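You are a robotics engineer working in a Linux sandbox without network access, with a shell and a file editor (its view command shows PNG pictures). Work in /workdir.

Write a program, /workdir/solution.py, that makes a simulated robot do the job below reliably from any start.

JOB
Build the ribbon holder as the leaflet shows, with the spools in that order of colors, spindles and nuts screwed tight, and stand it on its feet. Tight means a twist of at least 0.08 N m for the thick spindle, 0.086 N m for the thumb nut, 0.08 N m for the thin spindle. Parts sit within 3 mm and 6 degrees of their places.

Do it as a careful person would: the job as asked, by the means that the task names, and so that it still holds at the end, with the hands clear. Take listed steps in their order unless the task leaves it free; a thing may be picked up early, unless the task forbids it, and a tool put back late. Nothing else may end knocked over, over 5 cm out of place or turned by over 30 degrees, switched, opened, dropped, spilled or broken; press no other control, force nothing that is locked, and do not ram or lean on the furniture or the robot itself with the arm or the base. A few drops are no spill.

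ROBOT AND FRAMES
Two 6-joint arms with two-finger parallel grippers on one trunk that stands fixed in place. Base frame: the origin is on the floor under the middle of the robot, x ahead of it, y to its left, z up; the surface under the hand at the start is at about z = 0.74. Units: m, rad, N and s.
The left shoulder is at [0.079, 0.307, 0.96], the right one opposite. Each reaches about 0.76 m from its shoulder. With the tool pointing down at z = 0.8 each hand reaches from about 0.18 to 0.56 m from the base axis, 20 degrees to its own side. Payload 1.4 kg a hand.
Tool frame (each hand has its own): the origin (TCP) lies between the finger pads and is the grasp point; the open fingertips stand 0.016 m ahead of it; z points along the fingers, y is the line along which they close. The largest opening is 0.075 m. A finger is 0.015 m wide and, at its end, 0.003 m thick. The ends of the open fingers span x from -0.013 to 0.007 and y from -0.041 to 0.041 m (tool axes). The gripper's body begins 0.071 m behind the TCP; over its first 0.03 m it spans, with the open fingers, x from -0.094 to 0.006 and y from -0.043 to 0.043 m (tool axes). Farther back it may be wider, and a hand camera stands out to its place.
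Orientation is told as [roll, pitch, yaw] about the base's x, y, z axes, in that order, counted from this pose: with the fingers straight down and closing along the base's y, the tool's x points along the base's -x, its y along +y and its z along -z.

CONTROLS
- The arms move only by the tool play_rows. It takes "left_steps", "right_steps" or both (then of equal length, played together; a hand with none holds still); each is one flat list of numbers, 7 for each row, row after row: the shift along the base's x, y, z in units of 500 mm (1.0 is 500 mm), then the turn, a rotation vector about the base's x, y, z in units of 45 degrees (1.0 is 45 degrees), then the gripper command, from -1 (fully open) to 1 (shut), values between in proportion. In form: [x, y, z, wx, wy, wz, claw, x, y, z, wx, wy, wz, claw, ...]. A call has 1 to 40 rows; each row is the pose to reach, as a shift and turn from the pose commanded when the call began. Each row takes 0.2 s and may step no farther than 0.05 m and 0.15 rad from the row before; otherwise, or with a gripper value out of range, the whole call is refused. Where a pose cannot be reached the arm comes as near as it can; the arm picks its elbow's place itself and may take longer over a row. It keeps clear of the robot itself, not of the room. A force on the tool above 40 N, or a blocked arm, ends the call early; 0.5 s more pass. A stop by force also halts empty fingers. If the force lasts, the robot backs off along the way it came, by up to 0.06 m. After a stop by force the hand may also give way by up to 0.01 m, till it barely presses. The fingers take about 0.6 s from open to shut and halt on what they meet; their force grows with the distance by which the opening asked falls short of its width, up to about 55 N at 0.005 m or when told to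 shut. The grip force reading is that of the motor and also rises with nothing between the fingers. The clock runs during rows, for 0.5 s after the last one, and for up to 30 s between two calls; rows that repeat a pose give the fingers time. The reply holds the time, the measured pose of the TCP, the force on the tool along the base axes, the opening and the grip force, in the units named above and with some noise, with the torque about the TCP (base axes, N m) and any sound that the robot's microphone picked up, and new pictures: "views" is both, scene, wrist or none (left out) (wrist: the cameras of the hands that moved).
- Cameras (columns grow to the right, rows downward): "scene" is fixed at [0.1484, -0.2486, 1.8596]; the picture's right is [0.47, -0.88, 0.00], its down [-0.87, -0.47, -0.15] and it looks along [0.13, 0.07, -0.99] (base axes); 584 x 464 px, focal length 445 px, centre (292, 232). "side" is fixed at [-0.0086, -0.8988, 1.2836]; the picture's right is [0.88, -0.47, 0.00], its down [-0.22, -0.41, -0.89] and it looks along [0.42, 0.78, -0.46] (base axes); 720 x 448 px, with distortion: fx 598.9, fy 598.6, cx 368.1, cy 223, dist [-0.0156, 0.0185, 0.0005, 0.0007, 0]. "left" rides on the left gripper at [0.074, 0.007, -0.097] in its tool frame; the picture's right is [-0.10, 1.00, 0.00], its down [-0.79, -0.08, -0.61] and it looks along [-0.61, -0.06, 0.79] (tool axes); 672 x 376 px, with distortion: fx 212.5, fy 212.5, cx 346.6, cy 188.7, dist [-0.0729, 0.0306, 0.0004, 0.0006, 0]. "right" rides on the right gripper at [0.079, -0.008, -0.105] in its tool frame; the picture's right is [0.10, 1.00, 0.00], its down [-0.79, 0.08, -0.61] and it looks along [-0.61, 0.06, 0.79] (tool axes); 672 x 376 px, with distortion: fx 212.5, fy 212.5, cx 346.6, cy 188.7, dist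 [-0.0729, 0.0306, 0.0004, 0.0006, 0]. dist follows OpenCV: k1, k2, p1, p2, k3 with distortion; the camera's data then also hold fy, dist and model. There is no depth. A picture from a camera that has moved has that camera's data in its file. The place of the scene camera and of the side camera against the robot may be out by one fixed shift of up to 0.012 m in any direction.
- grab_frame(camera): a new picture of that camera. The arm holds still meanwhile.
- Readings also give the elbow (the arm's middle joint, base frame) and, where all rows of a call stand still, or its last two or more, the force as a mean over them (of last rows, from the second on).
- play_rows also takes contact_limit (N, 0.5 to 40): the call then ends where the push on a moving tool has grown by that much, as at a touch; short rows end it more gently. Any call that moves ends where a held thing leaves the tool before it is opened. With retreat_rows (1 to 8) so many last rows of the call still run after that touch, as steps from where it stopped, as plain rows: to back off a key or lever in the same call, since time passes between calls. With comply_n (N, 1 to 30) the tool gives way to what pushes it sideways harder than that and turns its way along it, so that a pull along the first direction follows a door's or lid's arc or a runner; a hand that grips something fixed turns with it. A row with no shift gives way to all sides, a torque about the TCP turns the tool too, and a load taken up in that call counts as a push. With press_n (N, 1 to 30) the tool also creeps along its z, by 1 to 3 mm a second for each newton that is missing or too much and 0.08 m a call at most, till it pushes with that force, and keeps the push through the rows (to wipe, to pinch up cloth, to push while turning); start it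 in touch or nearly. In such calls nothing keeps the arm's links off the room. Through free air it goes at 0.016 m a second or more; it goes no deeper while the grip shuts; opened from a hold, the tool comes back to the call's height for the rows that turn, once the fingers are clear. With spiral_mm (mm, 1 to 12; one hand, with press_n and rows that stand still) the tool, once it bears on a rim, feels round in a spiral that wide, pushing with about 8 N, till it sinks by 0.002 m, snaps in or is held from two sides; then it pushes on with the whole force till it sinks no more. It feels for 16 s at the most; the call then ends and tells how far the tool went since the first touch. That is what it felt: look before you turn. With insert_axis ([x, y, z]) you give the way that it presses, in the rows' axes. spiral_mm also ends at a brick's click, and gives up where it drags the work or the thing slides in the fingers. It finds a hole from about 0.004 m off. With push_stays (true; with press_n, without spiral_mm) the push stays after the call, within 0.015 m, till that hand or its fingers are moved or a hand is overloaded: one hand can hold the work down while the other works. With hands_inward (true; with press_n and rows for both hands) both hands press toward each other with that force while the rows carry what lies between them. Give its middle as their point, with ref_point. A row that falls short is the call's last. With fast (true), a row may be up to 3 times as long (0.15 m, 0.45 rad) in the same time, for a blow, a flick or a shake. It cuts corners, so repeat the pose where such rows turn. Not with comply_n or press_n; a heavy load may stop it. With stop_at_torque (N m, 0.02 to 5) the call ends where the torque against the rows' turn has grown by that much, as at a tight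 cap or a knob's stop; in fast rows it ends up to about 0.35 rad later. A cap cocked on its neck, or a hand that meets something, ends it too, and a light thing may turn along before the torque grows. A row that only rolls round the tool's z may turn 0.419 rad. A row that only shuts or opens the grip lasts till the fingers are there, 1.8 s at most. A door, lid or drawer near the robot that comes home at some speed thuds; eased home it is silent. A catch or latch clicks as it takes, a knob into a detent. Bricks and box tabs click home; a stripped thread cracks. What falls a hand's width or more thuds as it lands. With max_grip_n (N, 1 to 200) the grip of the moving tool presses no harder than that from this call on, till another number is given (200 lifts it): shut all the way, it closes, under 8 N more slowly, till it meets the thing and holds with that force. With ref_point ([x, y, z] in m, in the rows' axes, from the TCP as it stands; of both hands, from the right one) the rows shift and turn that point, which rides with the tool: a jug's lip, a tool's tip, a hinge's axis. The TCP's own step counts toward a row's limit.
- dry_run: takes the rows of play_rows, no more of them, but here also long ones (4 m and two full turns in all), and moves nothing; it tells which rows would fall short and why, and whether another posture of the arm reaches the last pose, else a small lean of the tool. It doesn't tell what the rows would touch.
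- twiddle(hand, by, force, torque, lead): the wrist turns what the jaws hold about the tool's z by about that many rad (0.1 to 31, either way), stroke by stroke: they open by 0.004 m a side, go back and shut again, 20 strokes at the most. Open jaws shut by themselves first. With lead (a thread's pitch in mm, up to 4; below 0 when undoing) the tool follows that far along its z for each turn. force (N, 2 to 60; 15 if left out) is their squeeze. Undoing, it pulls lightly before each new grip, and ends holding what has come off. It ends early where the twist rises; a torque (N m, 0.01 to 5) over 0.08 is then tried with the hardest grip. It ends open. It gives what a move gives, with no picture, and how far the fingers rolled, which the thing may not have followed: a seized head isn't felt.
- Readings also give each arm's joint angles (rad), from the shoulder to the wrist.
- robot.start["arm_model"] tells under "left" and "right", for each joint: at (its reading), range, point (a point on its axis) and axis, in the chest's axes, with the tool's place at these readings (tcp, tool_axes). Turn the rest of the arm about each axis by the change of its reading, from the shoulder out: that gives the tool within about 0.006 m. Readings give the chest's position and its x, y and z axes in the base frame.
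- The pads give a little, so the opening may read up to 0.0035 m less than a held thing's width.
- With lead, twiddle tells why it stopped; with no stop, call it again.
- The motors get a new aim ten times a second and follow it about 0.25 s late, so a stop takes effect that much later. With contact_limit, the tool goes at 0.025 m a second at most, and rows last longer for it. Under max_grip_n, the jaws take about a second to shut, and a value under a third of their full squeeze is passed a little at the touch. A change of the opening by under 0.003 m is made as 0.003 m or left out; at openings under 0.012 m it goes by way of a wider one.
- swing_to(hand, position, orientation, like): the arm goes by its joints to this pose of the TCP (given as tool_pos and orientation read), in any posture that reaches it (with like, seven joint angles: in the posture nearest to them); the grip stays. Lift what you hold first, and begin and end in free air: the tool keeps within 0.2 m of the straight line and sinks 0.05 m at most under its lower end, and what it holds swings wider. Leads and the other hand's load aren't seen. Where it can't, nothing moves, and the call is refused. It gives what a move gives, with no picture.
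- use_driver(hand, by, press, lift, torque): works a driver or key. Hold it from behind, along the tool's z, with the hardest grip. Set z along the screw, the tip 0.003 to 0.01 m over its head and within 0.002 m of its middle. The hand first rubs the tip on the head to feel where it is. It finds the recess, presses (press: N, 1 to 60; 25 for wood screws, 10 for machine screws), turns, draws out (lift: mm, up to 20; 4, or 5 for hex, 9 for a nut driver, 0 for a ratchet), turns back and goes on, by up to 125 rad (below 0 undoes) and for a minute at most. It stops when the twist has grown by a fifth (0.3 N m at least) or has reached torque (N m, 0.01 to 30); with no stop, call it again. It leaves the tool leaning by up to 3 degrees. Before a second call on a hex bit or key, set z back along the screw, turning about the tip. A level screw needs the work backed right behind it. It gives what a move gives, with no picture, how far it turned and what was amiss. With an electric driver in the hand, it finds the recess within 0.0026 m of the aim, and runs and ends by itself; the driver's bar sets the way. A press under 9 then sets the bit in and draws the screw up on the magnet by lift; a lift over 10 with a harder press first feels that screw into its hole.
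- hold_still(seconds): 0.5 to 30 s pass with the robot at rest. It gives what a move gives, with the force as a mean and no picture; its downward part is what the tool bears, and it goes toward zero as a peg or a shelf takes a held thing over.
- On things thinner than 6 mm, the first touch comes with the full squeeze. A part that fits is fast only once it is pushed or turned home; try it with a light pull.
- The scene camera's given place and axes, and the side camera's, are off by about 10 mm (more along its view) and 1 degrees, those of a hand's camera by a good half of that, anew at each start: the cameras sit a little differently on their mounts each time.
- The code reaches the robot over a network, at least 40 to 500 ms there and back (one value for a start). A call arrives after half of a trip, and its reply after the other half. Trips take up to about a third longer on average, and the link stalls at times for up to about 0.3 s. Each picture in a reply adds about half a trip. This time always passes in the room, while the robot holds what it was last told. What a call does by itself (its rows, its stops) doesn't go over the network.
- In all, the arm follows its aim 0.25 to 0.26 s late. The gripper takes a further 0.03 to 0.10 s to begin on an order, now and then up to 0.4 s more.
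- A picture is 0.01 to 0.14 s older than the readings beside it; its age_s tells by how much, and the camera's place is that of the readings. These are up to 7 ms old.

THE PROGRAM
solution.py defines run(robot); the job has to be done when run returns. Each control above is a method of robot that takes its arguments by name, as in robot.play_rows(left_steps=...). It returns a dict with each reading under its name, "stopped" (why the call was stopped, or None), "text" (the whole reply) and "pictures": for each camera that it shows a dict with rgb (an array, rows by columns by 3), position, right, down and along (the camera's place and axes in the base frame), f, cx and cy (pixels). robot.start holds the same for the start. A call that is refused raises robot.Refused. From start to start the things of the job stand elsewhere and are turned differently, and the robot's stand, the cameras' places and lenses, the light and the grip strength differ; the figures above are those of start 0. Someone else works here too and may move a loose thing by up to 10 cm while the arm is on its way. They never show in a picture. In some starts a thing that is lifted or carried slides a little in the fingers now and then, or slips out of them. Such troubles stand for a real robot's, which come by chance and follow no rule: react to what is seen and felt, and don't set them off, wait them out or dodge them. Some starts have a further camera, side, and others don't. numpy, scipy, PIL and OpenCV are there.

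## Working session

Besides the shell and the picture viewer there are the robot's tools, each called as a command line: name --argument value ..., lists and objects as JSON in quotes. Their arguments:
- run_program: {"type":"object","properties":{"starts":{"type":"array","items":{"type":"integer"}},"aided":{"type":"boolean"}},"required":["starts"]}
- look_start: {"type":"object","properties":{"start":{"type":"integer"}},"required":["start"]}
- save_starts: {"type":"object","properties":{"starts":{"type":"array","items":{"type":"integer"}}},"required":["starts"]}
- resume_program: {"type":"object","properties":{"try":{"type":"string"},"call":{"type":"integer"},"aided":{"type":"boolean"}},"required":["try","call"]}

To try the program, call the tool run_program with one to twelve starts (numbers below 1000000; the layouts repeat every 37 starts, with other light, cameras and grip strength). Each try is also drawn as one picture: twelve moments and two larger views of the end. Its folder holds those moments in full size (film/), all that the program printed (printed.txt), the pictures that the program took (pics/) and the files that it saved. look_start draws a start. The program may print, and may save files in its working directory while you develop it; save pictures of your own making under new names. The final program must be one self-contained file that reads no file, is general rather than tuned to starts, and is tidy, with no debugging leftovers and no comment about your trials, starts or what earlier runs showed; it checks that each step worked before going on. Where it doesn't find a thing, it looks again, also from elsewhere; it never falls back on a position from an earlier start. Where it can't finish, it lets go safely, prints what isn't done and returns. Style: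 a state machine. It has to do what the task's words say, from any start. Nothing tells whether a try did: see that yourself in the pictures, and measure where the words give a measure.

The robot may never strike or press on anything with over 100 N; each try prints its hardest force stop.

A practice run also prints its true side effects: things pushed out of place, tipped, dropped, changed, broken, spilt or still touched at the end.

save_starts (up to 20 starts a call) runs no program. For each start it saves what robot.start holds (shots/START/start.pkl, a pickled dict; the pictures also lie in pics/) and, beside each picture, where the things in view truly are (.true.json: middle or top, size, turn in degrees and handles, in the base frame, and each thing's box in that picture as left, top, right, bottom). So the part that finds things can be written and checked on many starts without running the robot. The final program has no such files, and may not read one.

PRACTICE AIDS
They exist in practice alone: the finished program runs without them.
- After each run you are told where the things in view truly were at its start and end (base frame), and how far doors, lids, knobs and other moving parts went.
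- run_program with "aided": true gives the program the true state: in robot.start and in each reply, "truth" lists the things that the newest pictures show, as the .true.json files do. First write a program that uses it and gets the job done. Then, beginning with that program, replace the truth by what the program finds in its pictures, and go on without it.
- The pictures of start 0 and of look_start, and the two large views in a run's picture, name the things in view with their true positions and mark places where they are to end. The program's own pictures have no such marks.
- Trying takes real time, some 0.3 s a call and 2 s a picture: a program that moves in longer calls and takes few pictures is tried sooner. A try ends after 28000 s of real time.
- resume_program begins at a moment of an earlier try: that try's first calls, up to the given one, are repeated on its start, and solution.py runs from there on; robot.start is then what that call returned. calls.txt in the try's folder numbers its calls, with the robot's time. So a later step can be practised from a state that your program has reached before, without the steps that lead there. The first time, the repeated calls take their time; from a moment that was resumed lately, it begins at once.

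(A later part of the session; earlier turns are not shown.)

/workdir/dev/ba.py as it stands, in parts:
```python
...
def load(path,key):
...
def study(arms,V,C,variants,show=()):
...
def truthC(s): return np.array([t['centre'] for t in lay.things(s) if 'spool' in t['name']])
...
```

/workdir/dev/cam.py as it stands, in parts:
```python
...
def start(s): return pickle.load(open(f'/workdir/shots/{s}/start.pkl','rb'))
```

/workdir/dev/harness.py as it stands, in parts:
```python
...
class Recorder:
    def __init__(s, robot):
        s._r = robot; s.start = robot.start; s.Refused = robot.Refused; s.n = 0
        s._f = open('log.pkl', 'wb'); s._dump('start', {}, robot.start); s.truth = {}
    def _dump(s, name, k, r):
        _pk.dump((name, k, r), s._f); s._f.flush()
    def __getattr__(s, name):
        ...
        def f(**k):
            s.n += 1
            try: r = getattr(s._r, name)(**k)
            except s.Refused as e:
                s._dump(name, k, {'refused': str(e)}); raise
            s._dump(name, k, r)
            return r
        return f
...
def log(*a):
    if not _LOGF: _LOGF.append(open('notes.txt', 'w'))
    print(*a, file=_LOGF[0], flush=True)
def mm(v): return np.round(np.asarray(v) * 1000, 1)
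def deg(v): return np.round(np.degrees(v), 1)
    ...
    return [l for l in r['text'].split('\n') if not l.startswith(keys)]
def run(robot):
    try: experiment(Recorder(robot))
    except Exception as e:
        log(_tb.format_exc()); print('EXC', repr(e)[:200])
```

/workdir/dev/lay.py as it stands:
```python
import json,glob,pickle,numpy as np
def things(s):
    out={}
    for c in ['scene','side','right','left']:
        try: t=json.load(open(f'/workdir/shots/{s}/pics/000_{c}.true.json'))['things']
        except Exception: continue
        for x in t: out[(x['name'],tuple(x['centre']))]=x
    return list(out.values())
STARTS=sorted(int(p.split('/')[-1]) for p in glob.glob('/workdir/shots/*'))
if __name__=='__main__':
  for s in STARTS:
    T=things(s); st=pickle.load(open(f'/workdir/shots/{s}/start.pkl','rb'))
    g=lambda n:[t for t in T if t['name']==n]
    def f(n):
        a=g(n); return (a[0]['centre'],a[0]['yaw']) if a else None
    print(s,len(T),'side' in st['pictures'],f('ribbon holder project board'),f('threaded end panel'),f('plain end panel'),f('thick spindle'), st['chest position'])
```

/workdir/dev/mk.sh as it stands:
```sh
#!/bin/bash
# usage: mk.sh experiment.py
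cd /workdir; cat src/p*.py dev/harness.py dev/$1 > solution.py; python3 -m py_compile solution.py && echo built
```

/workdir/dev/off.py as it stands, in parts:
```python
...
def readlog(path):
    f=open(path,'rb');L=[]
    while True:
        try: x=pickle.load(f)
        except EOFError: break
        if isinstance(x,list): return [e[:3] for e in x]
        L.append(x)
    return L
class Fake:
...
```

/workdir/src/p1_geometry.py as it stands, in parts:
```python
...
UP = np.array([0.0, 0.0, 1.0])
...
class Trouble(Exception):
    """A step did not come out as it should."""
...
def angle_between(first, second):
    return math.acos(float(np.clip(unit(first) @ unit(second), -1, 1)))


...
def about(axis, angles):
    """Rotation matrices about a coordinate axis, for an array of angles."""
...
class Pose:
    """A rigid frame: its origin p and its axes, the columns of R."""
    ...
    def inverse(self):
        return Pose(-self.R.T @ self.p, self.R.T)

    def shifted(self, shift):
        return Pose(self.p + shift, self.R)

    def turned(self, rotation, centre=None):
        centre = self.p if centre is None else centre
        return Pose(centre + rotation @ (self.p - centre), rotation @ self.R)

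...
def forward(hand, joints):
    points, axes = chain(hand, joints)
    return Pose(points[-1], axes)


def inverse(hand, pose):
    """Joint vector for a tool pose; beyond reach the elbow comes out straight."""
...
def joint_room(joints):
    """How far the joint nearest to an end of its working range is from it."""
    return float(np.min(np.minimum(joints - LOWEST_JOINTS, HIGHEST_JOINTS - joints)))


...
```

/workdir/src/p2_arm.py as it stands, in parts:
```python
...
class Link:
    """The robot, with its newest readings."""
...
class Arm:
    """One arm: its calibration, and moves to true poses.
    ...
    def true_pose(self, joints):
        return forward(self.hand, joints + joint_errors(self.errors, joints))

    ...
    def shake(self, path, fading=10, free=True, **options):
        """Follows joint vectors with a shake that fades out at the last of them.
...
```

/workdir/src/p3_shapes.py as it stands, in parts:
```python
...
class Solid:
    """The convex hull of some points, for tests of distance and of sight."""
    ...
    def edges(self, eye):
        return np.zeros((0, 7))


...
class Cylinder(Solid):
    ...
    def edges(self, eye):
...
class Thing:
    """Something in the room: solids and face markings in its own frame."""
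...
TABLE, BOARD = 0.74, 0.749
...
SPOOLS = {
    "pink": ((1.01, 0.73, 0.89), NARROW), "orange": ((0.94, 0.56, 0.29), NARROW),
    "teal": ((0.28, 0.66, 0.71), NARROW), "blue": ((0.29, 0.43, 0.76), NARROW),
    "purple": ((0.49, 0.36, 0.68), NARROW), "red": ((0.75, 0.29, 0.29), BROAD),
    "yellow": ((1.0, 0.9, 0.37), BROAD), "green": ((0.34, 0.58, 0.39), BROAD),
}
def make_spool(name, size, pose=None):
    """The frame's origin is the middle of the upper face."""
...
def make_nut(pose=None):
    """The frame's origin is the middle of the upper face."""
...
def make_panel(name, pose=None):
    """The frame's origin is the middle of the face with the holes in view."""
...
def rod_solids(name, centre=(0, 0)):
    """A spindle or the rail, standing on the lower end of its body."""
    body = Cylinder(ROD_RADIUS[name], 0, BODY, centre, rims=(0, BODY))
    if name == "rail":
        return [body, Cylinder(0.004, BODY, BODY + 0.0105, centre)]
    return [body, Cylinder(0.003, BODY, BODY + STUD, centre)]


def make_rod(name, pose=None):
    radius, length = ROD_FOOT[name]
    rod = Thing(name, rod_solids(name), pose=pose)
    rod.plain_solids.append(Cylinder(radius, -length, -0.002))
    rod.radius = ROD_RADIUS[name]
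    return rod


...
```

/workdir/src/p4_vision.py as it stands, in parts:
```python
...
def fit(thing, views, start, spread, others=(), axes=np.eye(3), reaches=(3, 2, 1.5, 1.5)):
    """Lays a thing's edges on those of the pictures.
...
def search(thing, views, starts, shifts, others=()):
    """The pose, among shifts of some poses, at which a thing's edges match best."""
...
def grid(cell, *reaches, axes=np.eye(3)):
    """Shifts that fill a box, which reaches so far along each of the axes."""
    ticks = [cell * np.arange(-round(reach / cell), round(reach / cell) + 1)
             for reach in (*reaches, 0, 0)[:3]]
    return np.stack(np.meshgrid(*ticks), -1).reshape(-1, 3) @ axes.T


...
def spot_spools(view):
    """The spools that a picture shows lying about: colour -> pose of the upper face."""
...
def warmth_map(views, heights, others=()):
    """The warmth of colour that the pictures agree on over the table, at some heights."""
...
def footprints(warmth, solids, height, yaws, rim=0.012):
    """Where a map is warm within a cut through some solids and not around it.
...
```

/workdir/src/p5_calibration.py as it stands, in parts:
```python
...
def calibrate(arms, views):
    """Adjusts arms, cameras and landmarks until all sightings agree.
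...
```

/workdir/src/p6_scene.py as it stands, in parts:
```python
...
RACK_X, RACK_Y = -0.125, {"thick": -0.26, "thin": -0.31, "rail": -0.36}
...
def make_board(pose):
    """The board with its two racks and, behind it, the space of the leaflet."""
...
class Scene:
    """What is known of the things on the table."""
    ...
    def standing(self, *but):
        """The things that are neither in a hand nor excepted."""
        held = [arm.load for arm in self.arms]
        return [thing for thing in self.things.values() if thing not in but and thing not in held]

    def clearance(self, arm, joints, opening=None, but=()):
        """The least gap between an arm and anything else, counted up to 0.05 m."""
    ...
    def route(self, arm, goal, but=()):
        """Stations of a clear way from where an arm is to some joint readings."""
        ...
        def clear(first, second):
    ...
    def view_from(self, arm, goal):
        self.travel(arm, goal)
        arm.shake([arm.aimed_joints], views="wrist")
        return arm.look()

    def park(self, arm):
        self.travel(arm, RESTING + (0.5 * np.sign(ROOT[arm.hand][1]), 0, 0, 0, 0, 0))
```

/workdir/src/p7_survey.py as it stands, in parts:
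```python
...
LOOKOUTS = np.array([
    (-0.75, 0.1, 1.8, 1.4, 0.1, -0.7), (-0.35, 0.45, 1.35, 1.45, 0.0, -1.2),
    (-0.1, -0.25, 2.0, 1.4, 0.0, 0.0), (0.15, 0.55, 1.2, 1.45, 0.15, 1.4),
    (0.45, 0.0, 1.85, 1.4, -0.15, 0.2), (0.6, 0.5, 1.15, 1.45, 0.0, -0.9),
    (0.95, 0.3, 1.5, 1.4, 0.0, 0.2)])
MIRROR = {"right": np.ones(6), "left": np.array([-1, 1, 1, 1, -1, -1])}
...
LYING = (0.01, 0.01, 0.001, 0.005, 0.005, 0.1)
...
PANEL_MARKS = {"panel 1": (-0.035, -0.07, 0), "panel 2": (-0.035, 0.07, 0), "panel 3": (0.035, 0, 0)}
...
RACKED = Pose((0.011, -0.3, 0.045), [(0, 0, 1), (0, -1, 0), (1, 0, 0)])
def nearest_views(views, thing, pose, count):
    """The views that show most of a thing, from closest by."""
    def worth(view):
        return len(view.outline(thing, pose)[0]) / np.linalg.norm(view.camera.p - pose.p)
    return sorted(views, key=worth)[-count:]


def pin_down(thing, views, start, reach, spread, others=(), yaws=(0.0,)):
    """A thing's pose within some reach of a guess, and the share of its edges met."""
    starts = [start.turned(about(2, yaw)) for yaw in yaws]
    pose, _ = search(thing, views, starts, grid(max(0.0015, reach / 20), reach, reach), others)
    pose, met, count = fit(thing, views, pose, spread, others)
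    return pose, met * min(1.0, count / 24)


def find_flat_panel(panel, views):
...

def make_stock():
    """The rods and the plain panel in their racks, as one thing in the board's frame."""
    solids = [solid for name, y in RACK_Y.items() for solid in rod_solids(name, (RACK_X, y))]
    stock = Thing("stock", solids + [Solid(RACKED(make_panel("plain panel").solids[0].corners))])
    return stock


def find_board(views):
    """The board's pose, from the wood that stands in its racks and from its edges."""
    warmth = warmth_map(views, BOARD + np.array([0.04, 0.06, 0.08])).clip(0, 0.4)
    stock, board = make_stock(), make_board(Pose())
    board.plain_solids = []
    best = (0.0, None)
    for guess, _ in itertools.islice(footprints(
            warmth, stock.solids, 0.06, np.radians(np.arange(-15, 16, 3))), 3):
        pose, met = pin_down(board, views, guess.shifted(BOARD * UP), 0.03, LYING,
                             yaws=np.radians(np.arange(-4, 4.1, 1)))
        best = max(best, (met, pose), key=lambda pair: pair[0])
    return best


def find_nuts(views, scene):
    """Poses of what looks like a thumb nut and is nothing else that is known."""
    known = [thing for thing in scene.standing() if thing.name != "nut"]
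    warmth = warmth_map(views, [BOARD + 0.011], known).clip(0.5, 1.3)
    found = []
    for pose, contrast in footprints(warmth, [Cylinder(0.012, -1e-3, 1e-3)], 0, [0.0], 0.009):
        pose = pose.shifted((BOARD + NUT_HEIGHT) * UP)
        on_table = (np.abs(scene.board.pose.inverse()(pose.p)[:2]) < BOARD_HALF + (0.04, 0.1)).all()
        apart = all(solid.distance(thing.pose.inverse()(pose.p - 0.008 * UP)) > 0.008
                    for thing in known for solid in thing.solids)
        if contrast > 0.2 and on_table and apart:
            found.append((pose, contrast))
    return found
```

View /tmp/m.png

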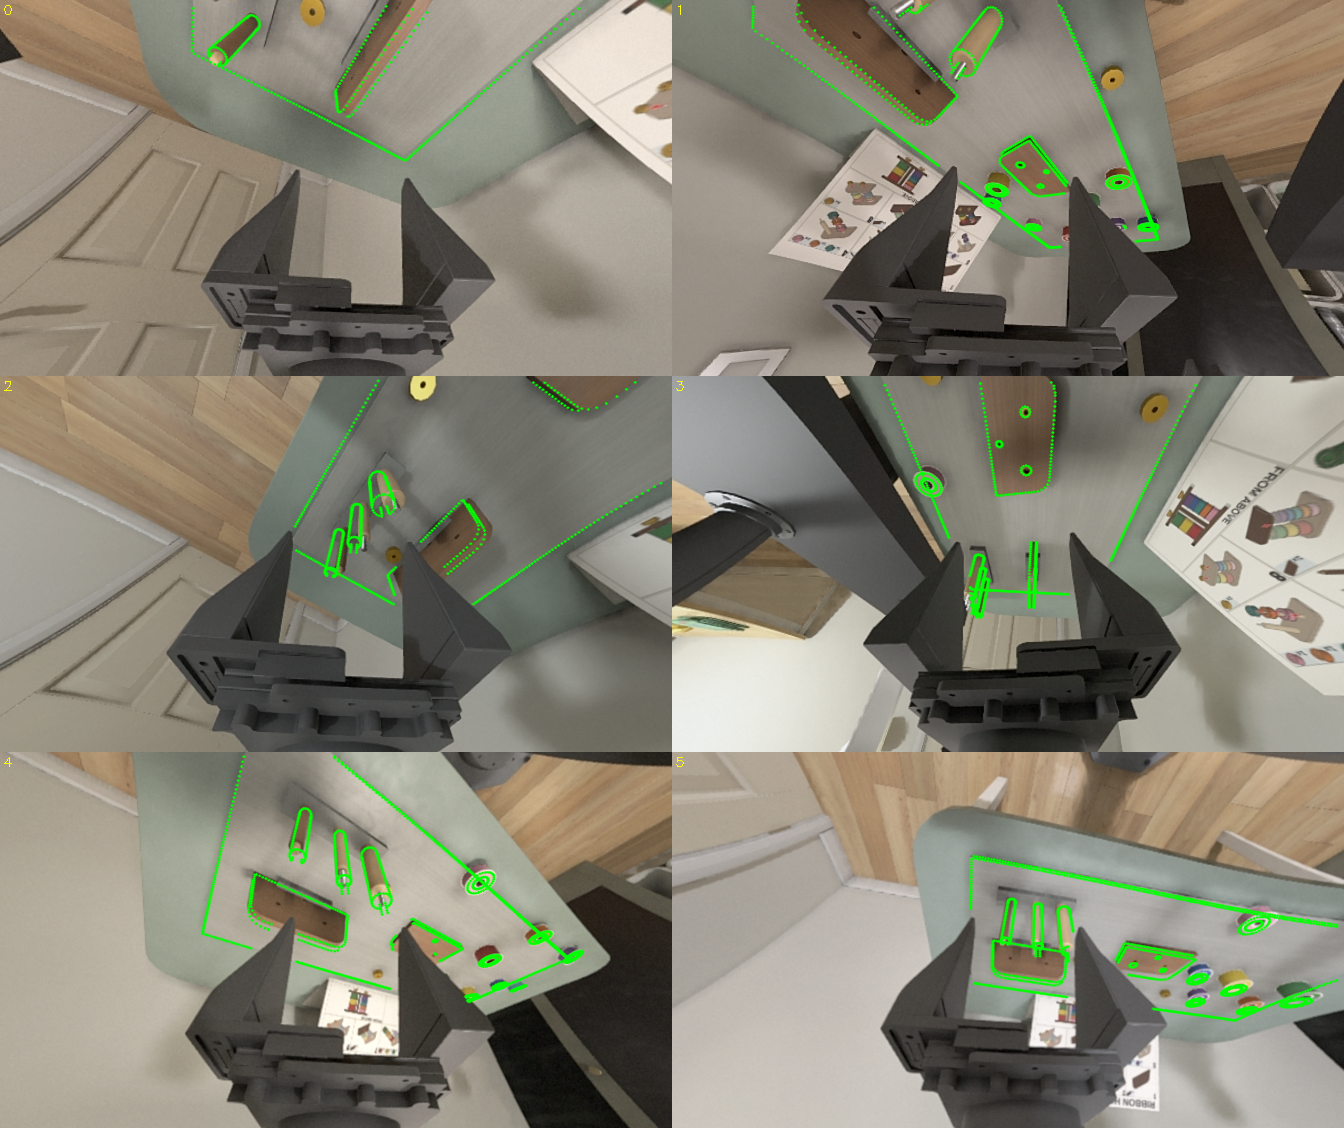

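```bash
cd /workdir/src && python3 - <<'E'
s=open('p7_survey.py').read()
a=s.index('def make_stock');b=s.index('def find_nuts')
s=s[:a]+'''def find_board(views):
    """The board's pose, from the wood that stands in its racks and from its edges."""
    warmth = warmth_map(views, BOARD + np.array([0.04, 0.06, 0.08])).clip(0, 0.4)
    stock = [solid for name, y in RACK_Y.items() for solid in rod_solids(name, (RACK_X, y))]
    stock.append(Solid(RACKED(make_panel("plain panel").solids[0].corners)))
    board = Thing("board", make_board(None).solids)
    best = (0.0, None)
    for guess, _ in itertools.islice(footprints(
            warmth, stock, 0.06, np.radians(np.arange(-15, 16, 3))), 3):
        starts = [guess.shifted(BOARD * UP).turned(about(2, yaw), guess((-0.06, -0.3, 0)))
                  for yaw in np.radians(np.arange(-4, 4.1, 1))]
        pose, _ = search(board, views, starts, grid(0.004, 0.016, 0.024))
        pose, met, _ = fit(board, views, pose, LYING, reaches=(5, 3, 2, 1.5))
        best = max(best, (met, pose), key=lambda pair: pair[0])
        if met > 0.4:
            break
    return best[1] if best[0] > 0.2 else None


'''+s[b:]
s=s.replace('''            found.append((pose, contrast))
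    return found
''','''            found.append(pose)
    return found


def mark_spools(view):
    view.marks.update({name: view.camera.inverse() @ pose
                       for name, pose in spot_spools(view).items()})


def mark_panel(view, panel, others):
    """Notes where a picture has the threaded panel, if it shows it well."""
    if np.linalg.norm(view.camera.p - panel.pose.p) > 0.45:
        return
    pose, _ = search(panel, [view], [panel.pose], grid(0.002, 0.02, 0.02), others)
    pose, met, count = fit(panel, [view], pose, (0.01,) * 3 + (0.03,) * 3, others)
    if met > 0.7 and count > 110:
        view.marks.update({name: view.camera.inverse() @ pose @ Pose(point)
                           for name, point in PANEL_MARKS.items()})


def varied_postures(scene, arm, landmarks, count):
    """Postures, as unlike each other as may be, that show landmarks from near by."""
    random = np.random.default_rng(count)
    low, high = (-0.9, 0.1, 0.7, -0.5, -0.4, -1.8), (1.1, 1.2, 1.9, 0.25, 0.4, 1.8)
    choices = []
    for joints in random.uniform(low, high, (1500, 6)) * MIRROR[arm.hand]:
        joints[3] += math.pi - joints[1] - joints[2]
        tool = arm.true_pose(joints)
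        if joint_room(joints) < 0.02 or not 0.82 < tool.p[2] < 0.96:
            continue
        x, y, z = (tool @ arm.mount).inverse()(landmarks).T
        shown = (np.abs(x) < 1.2 * z) & (-0.7 * z < y) & (y < 0.4 * np.abs(x) - 0.2 * z)
        worth = np.sqrt(np.sum(shown / np.maximum(np.sqrt(x * x + y * y + z * z), 0.22) ** 2))
        if shown.sum() >= 3 and scene.clearance(arm, joints) > 0.04:
            choices.append((joints, worth))
    chosen = []
    while choices and len(chosen) < count:
        chosen.append(max(choices, key=lambda choice: choice[1] * min(
            [2.0] + [np.linalg.norm((choice[0] - joints) * (1.5, 2, 2, 2, 2, 0.6))
                     for joints in chosen]))[0])
    return sorted(chosen, key=lambda joints: joints[5])
''')
open('p7_survey.py','w').write(s)
E
cat > p9_job.py <<'E'

# ---------------------------------------------------------------------------
# The job
# ---------------------------------------------------------------------------


class Job:
    """The state machine. Each state does a step, checks it and names the next."""

    def __init__(self, robot):
        self.link = Link(robot)
        self.left, self.right = self.arms = [Arm(self.link, hand) for hand in ("left", "right")]
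        self.scene = Scene(self.arms)
        self.things = self.scene.things
        self.views = []

    def take_views(self, arm, postures):
        for joints in postures:
            self.views.append(self.scene.view_from(arm, joints))
            mark_spools(self.views[-1])
        self.scene.park(arm)

    def take_stock(self):
        """Calibrates the arms and lists the things that the pictures so far show."""
        poses, _ = calibrate(self.arms, self.views)
        panel = make_panel("threaded panel")
        panel.pose = find_flat_panel(panel, self.views)
        if panel.pose is None:
            raise Trouble("the threaded panel is not to be seen")
        for view in self.views:
            mark_panel(view, panel, self.scene.standing(self.things.get(panel.name)))
        poses, miss = calibrate(self.arms, self.views)
        near = nearest_views(self.views, panel, panel.pose, 4)
        panel.pose, _ = pin_down(panel, near, panel.pose, 0.02, LYING)
        board = find_board(self.views)
        if board is None:
            raise Trouble("the board and its racks are not to be seen")
        self.scene.board = make_board(board)
        things = [panel, make_panel("plain panel", board @ RACKED)]
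        things += [make_rod(name, board @ Pose((RACK_X, y, 0.012))) for name, y in RACK_Y.items()]
        things += [make_spool(name, SPOOLS[name][1], poses[name]) for name in SPOOLS if name in poses]
        self.things.clear()
        self.things.update({thing.name: thing for thing in things})
        for index, pose in enumerate(find_nuts(self.views, self.scene)[:2], 1):
            self.things[f"nut {index}"] = make_nut(pose)
        return np.array([pose.p for pose in poses.values()]), miss

    def survey(self):
        for arm in self.arms:
            self.scene.park(arm)
            arm.shake([arm.aimed_joints])
        for arm in self.arms:
            self.take_views(arm, LOOKOUTS * MIRROR[arm.hand])
        landmarks, _ = self.take_stock()
        for arm in self.arms:
            self.take_views(arm, varied_postures(self.scene, arm, landmarks, 9))
        _, self.miss = self.take_stock()
        return "bring_panel"
E
cd ../dev; python3 - <<'E'
s=open('harness.py').read()
s=s[:s.index('def run(robot)')]+'''
import types as _types, glob as _glob
_mod = _types.ModuleType('<run_path>'); _mod.__dict__.update(globals()); _sys.modules.setdefault('<run_path>', _mod)
Link.__getstate__ = lambda s: {}
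def _key(r): return '%07.1f_%.3f_%.3f' % (r['time_s'], r['right_tool_pos'][0], r['left_tool_pos'][1])
def checkpoint(job, tag):
    _mod.__dict__.update(globals()); _sys.modules['<run_path>'] = _mod
    _os.makedirs('ck', exist_ok=True); rec = job.link.robot
    views, job.views = job.views, []
    job._base = getattr(job, '_base', 0); job._n = job._base + rec.n; job._tag = tag; job._reply = {k: v for k, v in job.link.reply.items() if k != 'pictures'}
    _pk.dump(job, open('ck/%04d_%s.pkl' % (job._n, tag), 'wb')); job.views = views
    log('CHECKPOINT', tag, 'call', job._n, 'time', job.link.reply['time_s'], 'cpu %.0f' % _time.process_time())
def restore(robot):
    _mod.__dict__.update(globals()); _sys.modules['<run_path>'] = _mod
    job = _pk.load(open(open('/workdir/dev/resume.txt').read().strip(), 'rb'))
    job.link.robot = robot; job.link.reply = robot.start if 'left_tool_pos' in robot.start else job._reply; job._base = job._n
    log('RESUMED', job._tag, job._n, 'time', robot.start.get('time_s'), job._reply['time_s'])
    return job
def truths(job, names=None):
    out = []
    for t in job.link.robot.last_truth or []:
        if not names or any(n in t['name'] for n in names): out.append('%s %s y%s t%s' % (t['name'][:12], np.round(np.array(t['centre']) * 1000).astype(int), t['yaw'], t.get('tilt')))
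    return ' | '.join(out)
def run(robot):
    try: experiment(Recorder(robot))
    except Exception as e:
        log(_tb.format_exc()); print('EXC', repr(e)[:200])
'''
s=s.replace("s.truth = {}","s.last_truth = robot.start.get('truth')").replace("            s._dump(name, k, r)\n            return r","            s._dump(name, k, r); s.last_truth = r.get('truth') or s.last_truth\n            return r")
open('harness.py','w').write(s)
s=open('off.py').read()
s+='''
import types
_mod=types.ModuleType('<run_path>');_mod.__dict__.update(globals());sys.modules['<run_path>']=_mod
def ckpt(path):
    j=pickle.load(open(path,'rb'));j.link.reply=j._reply;return j
'''
open('off.py','w').write(s)
E
cat > x3.py <<'E'
def experiment(robot):
    job=Job(robot);job.survey();checkpoint(job,'surveyed')
    log('miss',job.miss,[len(v.marks) for v in job.views])
    for a in job.arms: log(a.hand,deg(a.errors[0]),deg(a.errors[1][1:5]*10),deg(a.errors[2][3:5]),mm(a.mount.p))
    for n,t in job.things.items(): log(n,mm(t.pose.p),deg(angle_between(t.pose.axis,UP)))
E
./mk.sh x3.py; cat > /tmp/t.py <<'E'
sys_path=__import__('sys').path.insert(0,'/workdir/dev')
from ba import *
s=55
arms,V=load(f'/workdir/runs/010_start{s}/log.pkl',('b',s))
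job=Job(Fake(readlog(f'/workdir/runs/010_start{s}/log.pkl')[0][2]));job.arms[:]=arms.values();job.views=V;t0=time.time()
L,miss=job.take_stock();print(miss,time.time()-t0,[len(v.marks) for v in V],list(job.things))
for a in job.arms:
    t0=time.time();Q=varied_postures(job.scene,a,L,9);print(time.time()-t0)
    for q in Q:
        t0=time.time();r=job.scene.route(a,q);a.aim=forward(a.hand,q);print(q,a.aim.p,len(r),round(time.time()-t0,2))
E
python3 -W ignore /tmp/t.py
```

```text
built
0.19600832762571355 6.405382394790649 [4, 5, 7, 5, 5, 4, 0, 0, 0, 0, 0, 3, 4, 6] ['threaded panel', 'plain panel', 'thick', 'thin', 'rail', 'pink', 'orange', 'teal', 'blue', 'purple', 'red', 'yellow', 'green', 'nut 1', 'nut 2']
0.5087976455688477
[-0.6986  1.0612  0.7679  1.0896 -0.0346 -1.6067] [ 0.4624 -0.0879  0.8489] 1 0.11
[ 0.8168  0.4345  1.6955  1.2425  0.3877 -1.2922] [0.3468 0.4564 0.9168] 1 0.31
[ 0.0374  0.3667  1.8718  0.9375  0.0792 -1.0913] [0.3775 0.2598 0.866 ] 1 0.1
[-0.6506  0.1416  1.876   0.9258 -0.2887 -0.2764] [0.3278 0.1412 0.9291] 1 0.09
[-0.3912  0.6531  1.4436  1.1507 -0.2762 -0.2248] [0.4017 0.1979 0.8678] 1 0.09
[-0.8755  0.4905  1.7841  0.4981  0.0934  0.4536] [ 0.3319 -0.0202  0.8407] 1 0.17
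[-1.0001  0.9784  1.0332  1.2029 -0.0944  0.5761] [ 0.3267 -0.0423  0.8232] 1 0.16
[0.5512 0.343  1.9    0.7359 0.3644 1.249 ] [0.3804 0.4732 0.8597] 1 0.48
[0.3073 0.8686 0.9346 1.3978 0.3266 1.674 ] [0.5056 0.4289 0.8871] 1 0.1
0.38260412216186523
[ 0.8783  0.5644  1.7151  0.4578 -0.2617 -1.779 ] [0.3726 0.0791 0.8468] 1 0.26
[ 0.7674  0.7145  1.228   1.1255 -0.3383 -0.8716] [0.3551 0.0172 0.8829] 1 0.08
[ 0.044   0.2997  1.7372  0.9278 -0.3848 -0.5038] [ 0.4052 -0.242   0.9165] 1 0.22
[ 0.7797  0.7425  1.2583  0.7159 -0.3693  0.7335] [0.3587 0.1183 0.8944] 1 0.17
[0.76   0.3761 1.6785 0.6704 0.0485 0.9517] [0.3571 0.0207 0.9132] 1 0.1
[1.0384 0.9147 1.0705 0.7113 0.1175 1.0296] [0.3298 0.1933 0.8477] 1 0.17
[ 0.5741  0.9589  0.8979  1.4206 -0.355   1.2694] [0.3817 0.0238 0.8885] 1 0.07
[ 0.4893  0.4134  1.5975  1.3454 -0.2685  1.5615] [ 0.3066 -0.0707  0.9342] 1 0.1
[0.9661 0.8978 0.9315 1.1228 0.248  1.7892] [0.3631 0.14   0.8804] 1 0.15
```

run_program --starts '[0,8]' --aided true

```text
start 0: the program ran to its end; ended at 227 s after 72 calls; force stops 0; side effects: none; picture: runs/011_start0/film.png
truly, at the start (base frame, m): threaded end panel middle [0.416, -0.16, 0.755], turned -91.0 degrees; broad ribbon spool middle [0.468, -0.015, 0.765], turned -87.0 degrees; broad ribbon spool middle [0.299, -0.114, 0.765], turned -2.0 degrees; broad ribbon spool middle [0.43, 0.249, 0.765], turned 138.0 degrees; narrow ribbon spool middle [0.546, -0.08, 0.759], turned 7.0 degrees; narrow ribbon spool middle [0.244, 0.266, 0.758], turned 164.0 degrees; narrow ribbon spool middle [0.492, 0.067, 0.759], turned 159.0 degrees; narrow ribbon spool middle [0.556, 0.148, 0.759], turned 87.0 degrees; narrow ribbon spool middle [0.404, 0.118, 0.759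], turned -105.0 degrees; cross rail middle [0.3, -0.518, 0.815], turned -91.0 degrees; plain end panel middle [0.431, -0.46, 0.794], turned -91.0 degrees; thick spindle middle [0.302, -0.418, 0.822], turned -91.0 degrees; thumb nut middle [0.548, -0.222, 0.757], turned 29.0 degrees; thin spindle middle [0.301, -0.468, 0.822], turned -91.0 degrees; thumb nut middle [0.495, -0.415, 0.757], turned 100.0 degrees; ribbon holder project board middle [0.431, -0.16, 0.752], turned -91.0 degrees
truly, at the end (base frame, m): threaded end panel middle [0.416, -0.16, 0.755], turned -91.0 degrees; broad ribbon spool middle [0.468, -0.015, 0.765], turned -87.0 degrees; broad ribbon spool middle [0.299, -0.114, 0.765], turned -2.0 degrees; broad ribbon spool middle [0.43, 0.249, 0.765], turned 138.0 degrees; narrow ribbon spool middle [0.546, -0.08, 0.759], turned 7.0 degrees; narrow ribbon spool middle [0.244, 0.266, 0.758], turned 164.0 degrees; narrow ribbon spool middle [0.492, 0.067, 0.759], turned 159.0 degrees; narrow ribbon spool middle [0.556, 0.148, 0.759], turned 87.0 degrees; narrow ribbon spool middle [0.404, 0.118, 0.759], turned -105.0 degrees; cross rail middle [0.3, -0.518, 0.815], turned -91.0 degrees; plain end panel middle [0.431, -0.46, 0.794], turned -91.0 degrees; thick spindle middle [0.302, -0.418, 0.822], turned -91.0 degrees; thumb nut middle [0.548, -0.222, 0.757], turned 29.0 degrees; thin spindle middle [0.301, -0.468, 0.822], turned -91.0 degrees; thumb nut middle [0.495, -0.415, 0.757], turned 100.0 degrees; ribbon holder project board middle [0.431, -0.16, 0.752], turned -91.0 degrees

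start 8: the program ran to its end; ended at 222 s after 72 calls; force stops 0; side effects: none; picture: runs/011_start8/film.png
truly, at the start (base frame, m): threaded end panel middle [0.537, 0.069, 0.755], turned -91.0 degrees; broad ribbon spool middle [0.589, 0.364, 0.765], turned -166.0 degrees; broad ribbon spool middle [0.63, 0.057, 0.765], turned -180.0 degrees; broad ribbon spool middle [0.474, 0.214, 0.765], turned 2.0 degrees; narrow ribbon spool middle [0.676, 0.28, 0.759], turned 131.0 degrees; narrow ribbon spool middle [0.388, 0.151, 0.759], turned 87.0 degrees; narrow ribbon spool middle [0.701, 0.114, 0.759], turned 165.0 degrees; narrow ribbon spool middle [0.374, 0.371, 0.759], turned 164.0 degrees; narrow ribbon spool middle [0.449, 0.352, 0.759], turned 7.0 degrees; cross rail middle [0.422, -0.29, 0.815], turned -91.0 degrees; plain end panel middle [0.553, -0.232, 0.794], turned -91.0 degrees; thick spindle middle [0.423, -0.19, 0.822], turned -91.0 degrees; thumb nut middle [0.469, -0.379, 0.752], turned -20.0 degrees; thin spindle middle [0.422, -0.24, 0.822], turned -91.0 degrees; thumb nut middle [0.336, -0.052, 0.748], turned 17.0 degrees; ribbon holder project board middle [0.552, 0.068, 0.752], turned -91.0 degrees
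truly, at the end (base frame, m): threaded end panel middle [0.537, 0.069, 0.755], turned -91.0 degrees; broad ribbon spool middle [0.589, 0.364, 0.765], turned -166.0 degrees; broad ribbon spool middle [0.63, 0.057, 0.765], turned -180.0 degrees; broad ribbon spool middle [0.474, 0.214, 0.765], turned 2.0 degrees; narrow ribbon spool middle [0.676, 0.28, 0.759], turned 131.0 degrees; narrow ribbon spool middle [0.388, 0.151, 0.759], turned 87.0 degrees; narrow ribbon spool middle [0.701, 0.114, 0.759], turned 165.0 degrees; narrow ribbon spool middle [0.374, 0.371, 0.759], turned 164.0 degrees; narrow ribbon spool middle [0.449, 0.352, 0.759], turned 7.0 degrees; cross rail middle [0.422, -0.29, 0.815], turned -91.0 degrees; plain end panel middle [0.553, -0.232, 0.794], turned -91.0 degrees; thick spindle middle [0.423, -0.19, 0.822], turned -91.0 degrees; thumb nut middle [0.469, -0.379, 0.752], turned -20.0 degrees; thin spindle middle [0.422, -0.24, 0.822], turned -91.0 degrees; thumb nut middle [0.336, -0.052, 0.748], turned 17.0 degrees
```

```bash
cd /workdir; for d in runs/011*; do head -4 $d/notes.txt; tail -1 $d/calls.txt; done; cat > /tmp/t.py <<'E'
sys_path=__import__('sys').path.insert(0,'/workdir/dev')
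from ba import *
for s in (0,8):
    arms,V=load(f'/workdir/runs/011_start{s}/log.pkl',('c',s));print(s)
    b='off mount sag play '
    study(arms,V,truthC(s),[(b,0),(b+'dir',0),(b+'tau',0),(b+'scale',0),(b+'link',0),(b+'intr',0),(b+'com',0),(b+'base',0)],show=('base','sag','play'))
E
python3 -W ignore /tmp/t.py
```

```text
CHECKPOINT surveyed call 72 time 227.3 cpu 41
miss 0.3873814871598336 [3, 3, 5, 2, 5, 4, 4, 2, 0, 4, 1, 5, 3, 7, 5, 2, 10, 5, 6, 5, 8, 5, 4, 8, 10, 5, 5, 5, 8, 6, 7, 4]
left [-0.4 -0.7  0.6  0.8 -0.   0.3] [ 0.8 -0.7  1.1  0.4] [0.3 0.3] [  86.5    9.8 -117. ]
right [-0.7 -1.1  0.5  1.4 -1.7 -3.3] [0.9 0.6 0.1 0.8] [0.2 0.3] [  82.8   -4.8 -100.6]
72 227.3 s play_rows
CHECKPOINT surveyed call 72 time 222.2 cpu 43
miss 0.4144910447341672 [3, 3, 2, 5, 3, 7, 3, 0, 0, 0, 0, 0, 7, 2, 7, 9, 6, 10, 5, 9, 6, 7, 6, 7, 6, 6, 4, 7, 5, 8, 5, 7]
left [ 2.5 -1.3  0.9  3.5  0.2  1.7] [ 1.2  0.2  0.4 -0. ] [0.3 0.1] [  70.9    5.4 -105.9]
right [ 2.5 -0.4 -0.4 -1.4 -0.3 -3.5] [0.6 0.7 2.5 0. ] [0.  0.3] [ 79.1  -5.8 -99.6]
72 222.2 s play_rows
0
  off mount sag play                                   fix 0 cost   84.9 med 0.38 px [-7.9 -2.3  0.1] [1.5 1.  0.7]
  off mount sag play dir                               fix 0 cost   72.8 med 0.32 px [-7.1 -2.3  0. ] [1.5 1.2 0.4]
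  off mount sag play tau                               fix 0 cost   79.1 med 0.33 px [-7.9 -2.8  0.1] [1.6 1.  0.6]
  off mount sag play scale                             fix 0 cost   77.0 med 0.36 px [-8.  -3.1  0.1] [1.6 1.2 0.6]
  off mount sag play link                              fix 0 cost   63.3 med 0.31 px [-8.4 -1.5  0.2] [1.2 0.7 0.7]
  off mount sag play intr                              fix 0 cost   78.5 med 0.33 px [-7.6 -2.2  0.1] [1.5 0.9 0.7]
  off mount sag play com                               fix 0 cost   83.8 med 0.38 px [-7.9 -2.3  0.1] [1.5 1.  0.7]
  off mount sag play base                              fix 0 cost   64.0 med 0.28 px [-2.4 -0.7  0. ] [1.3 0.8 0.1]
       l base [  0.7   1.5  -2.   -3.3 -23.8  -0.9]
       l sag [0.  1.1 2.  0.8 0.9 0. ]
       l play [0.  0.  0.  5.1 6.6 0. ]
       r base [  4.   -0.2  -2.9   0.7 -13.7  -2. ]
       r sag [0.  1.2 1.2 1.4 1.  0. ]
       r play [0.  0.  0.  5.1 6.4 0. ]
8
  off mount sag play                                   fix 0 cost  110.1 med 0.46 px [-15.2  15.3  -0. ] [7.2 7.  0.3]
  off mount sag play dir                               fix 0 cost   88.7 med 0.37 px [-12.1  17.1   0. ] [7.1 7.8 0.3]
  off mount sag play tau                               fix 0 cost   91.9 med 0.36 px [-14.   15.8   0. ] [7.  7.4 0.5]
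  off mount sag play scale                             fix 0 cost   91.3 med 0.40 px [-16.6  12.5  -0. ] [7.1 6.4 0.2]
  off mount sag play link                              fix 0 cost   75.1 med 0.27 px [-14.8  14.8   0. ] [7.  6.8 0.2]
  off mount sag play intr                              fix 0 cost   93.0 med 0.40 px [-14.8  15.1  -0. ] [7.1 6.9 0.2]
  off mount sag play com                               fix 0 cost  132.6 med 0.61 px [-15.4  15.1  -0. ] [7.2 7.  0.3]
  off mount sag play base                              fix 0 cost   87.5 med 0.38 px [-3.5  2.5  0. ] [2.  1.6 0.2]
       l base [ 13.   -3.4  -1.7   0.8 -13.3   2.8]
       l sag [0.  1.6 0.8 4.4 0.9 0. ]
       l play [0.  0.  0.  4.2 3.5 0. ]
       r base [ -6.   -1.6  -3.4   2.  -18.8   2.1]
       r sag [0.  0.8 1.7 5.4 0.9 0. ]
       r play [ 0.   0.   0.  -0.2  8.8  0. ]
```

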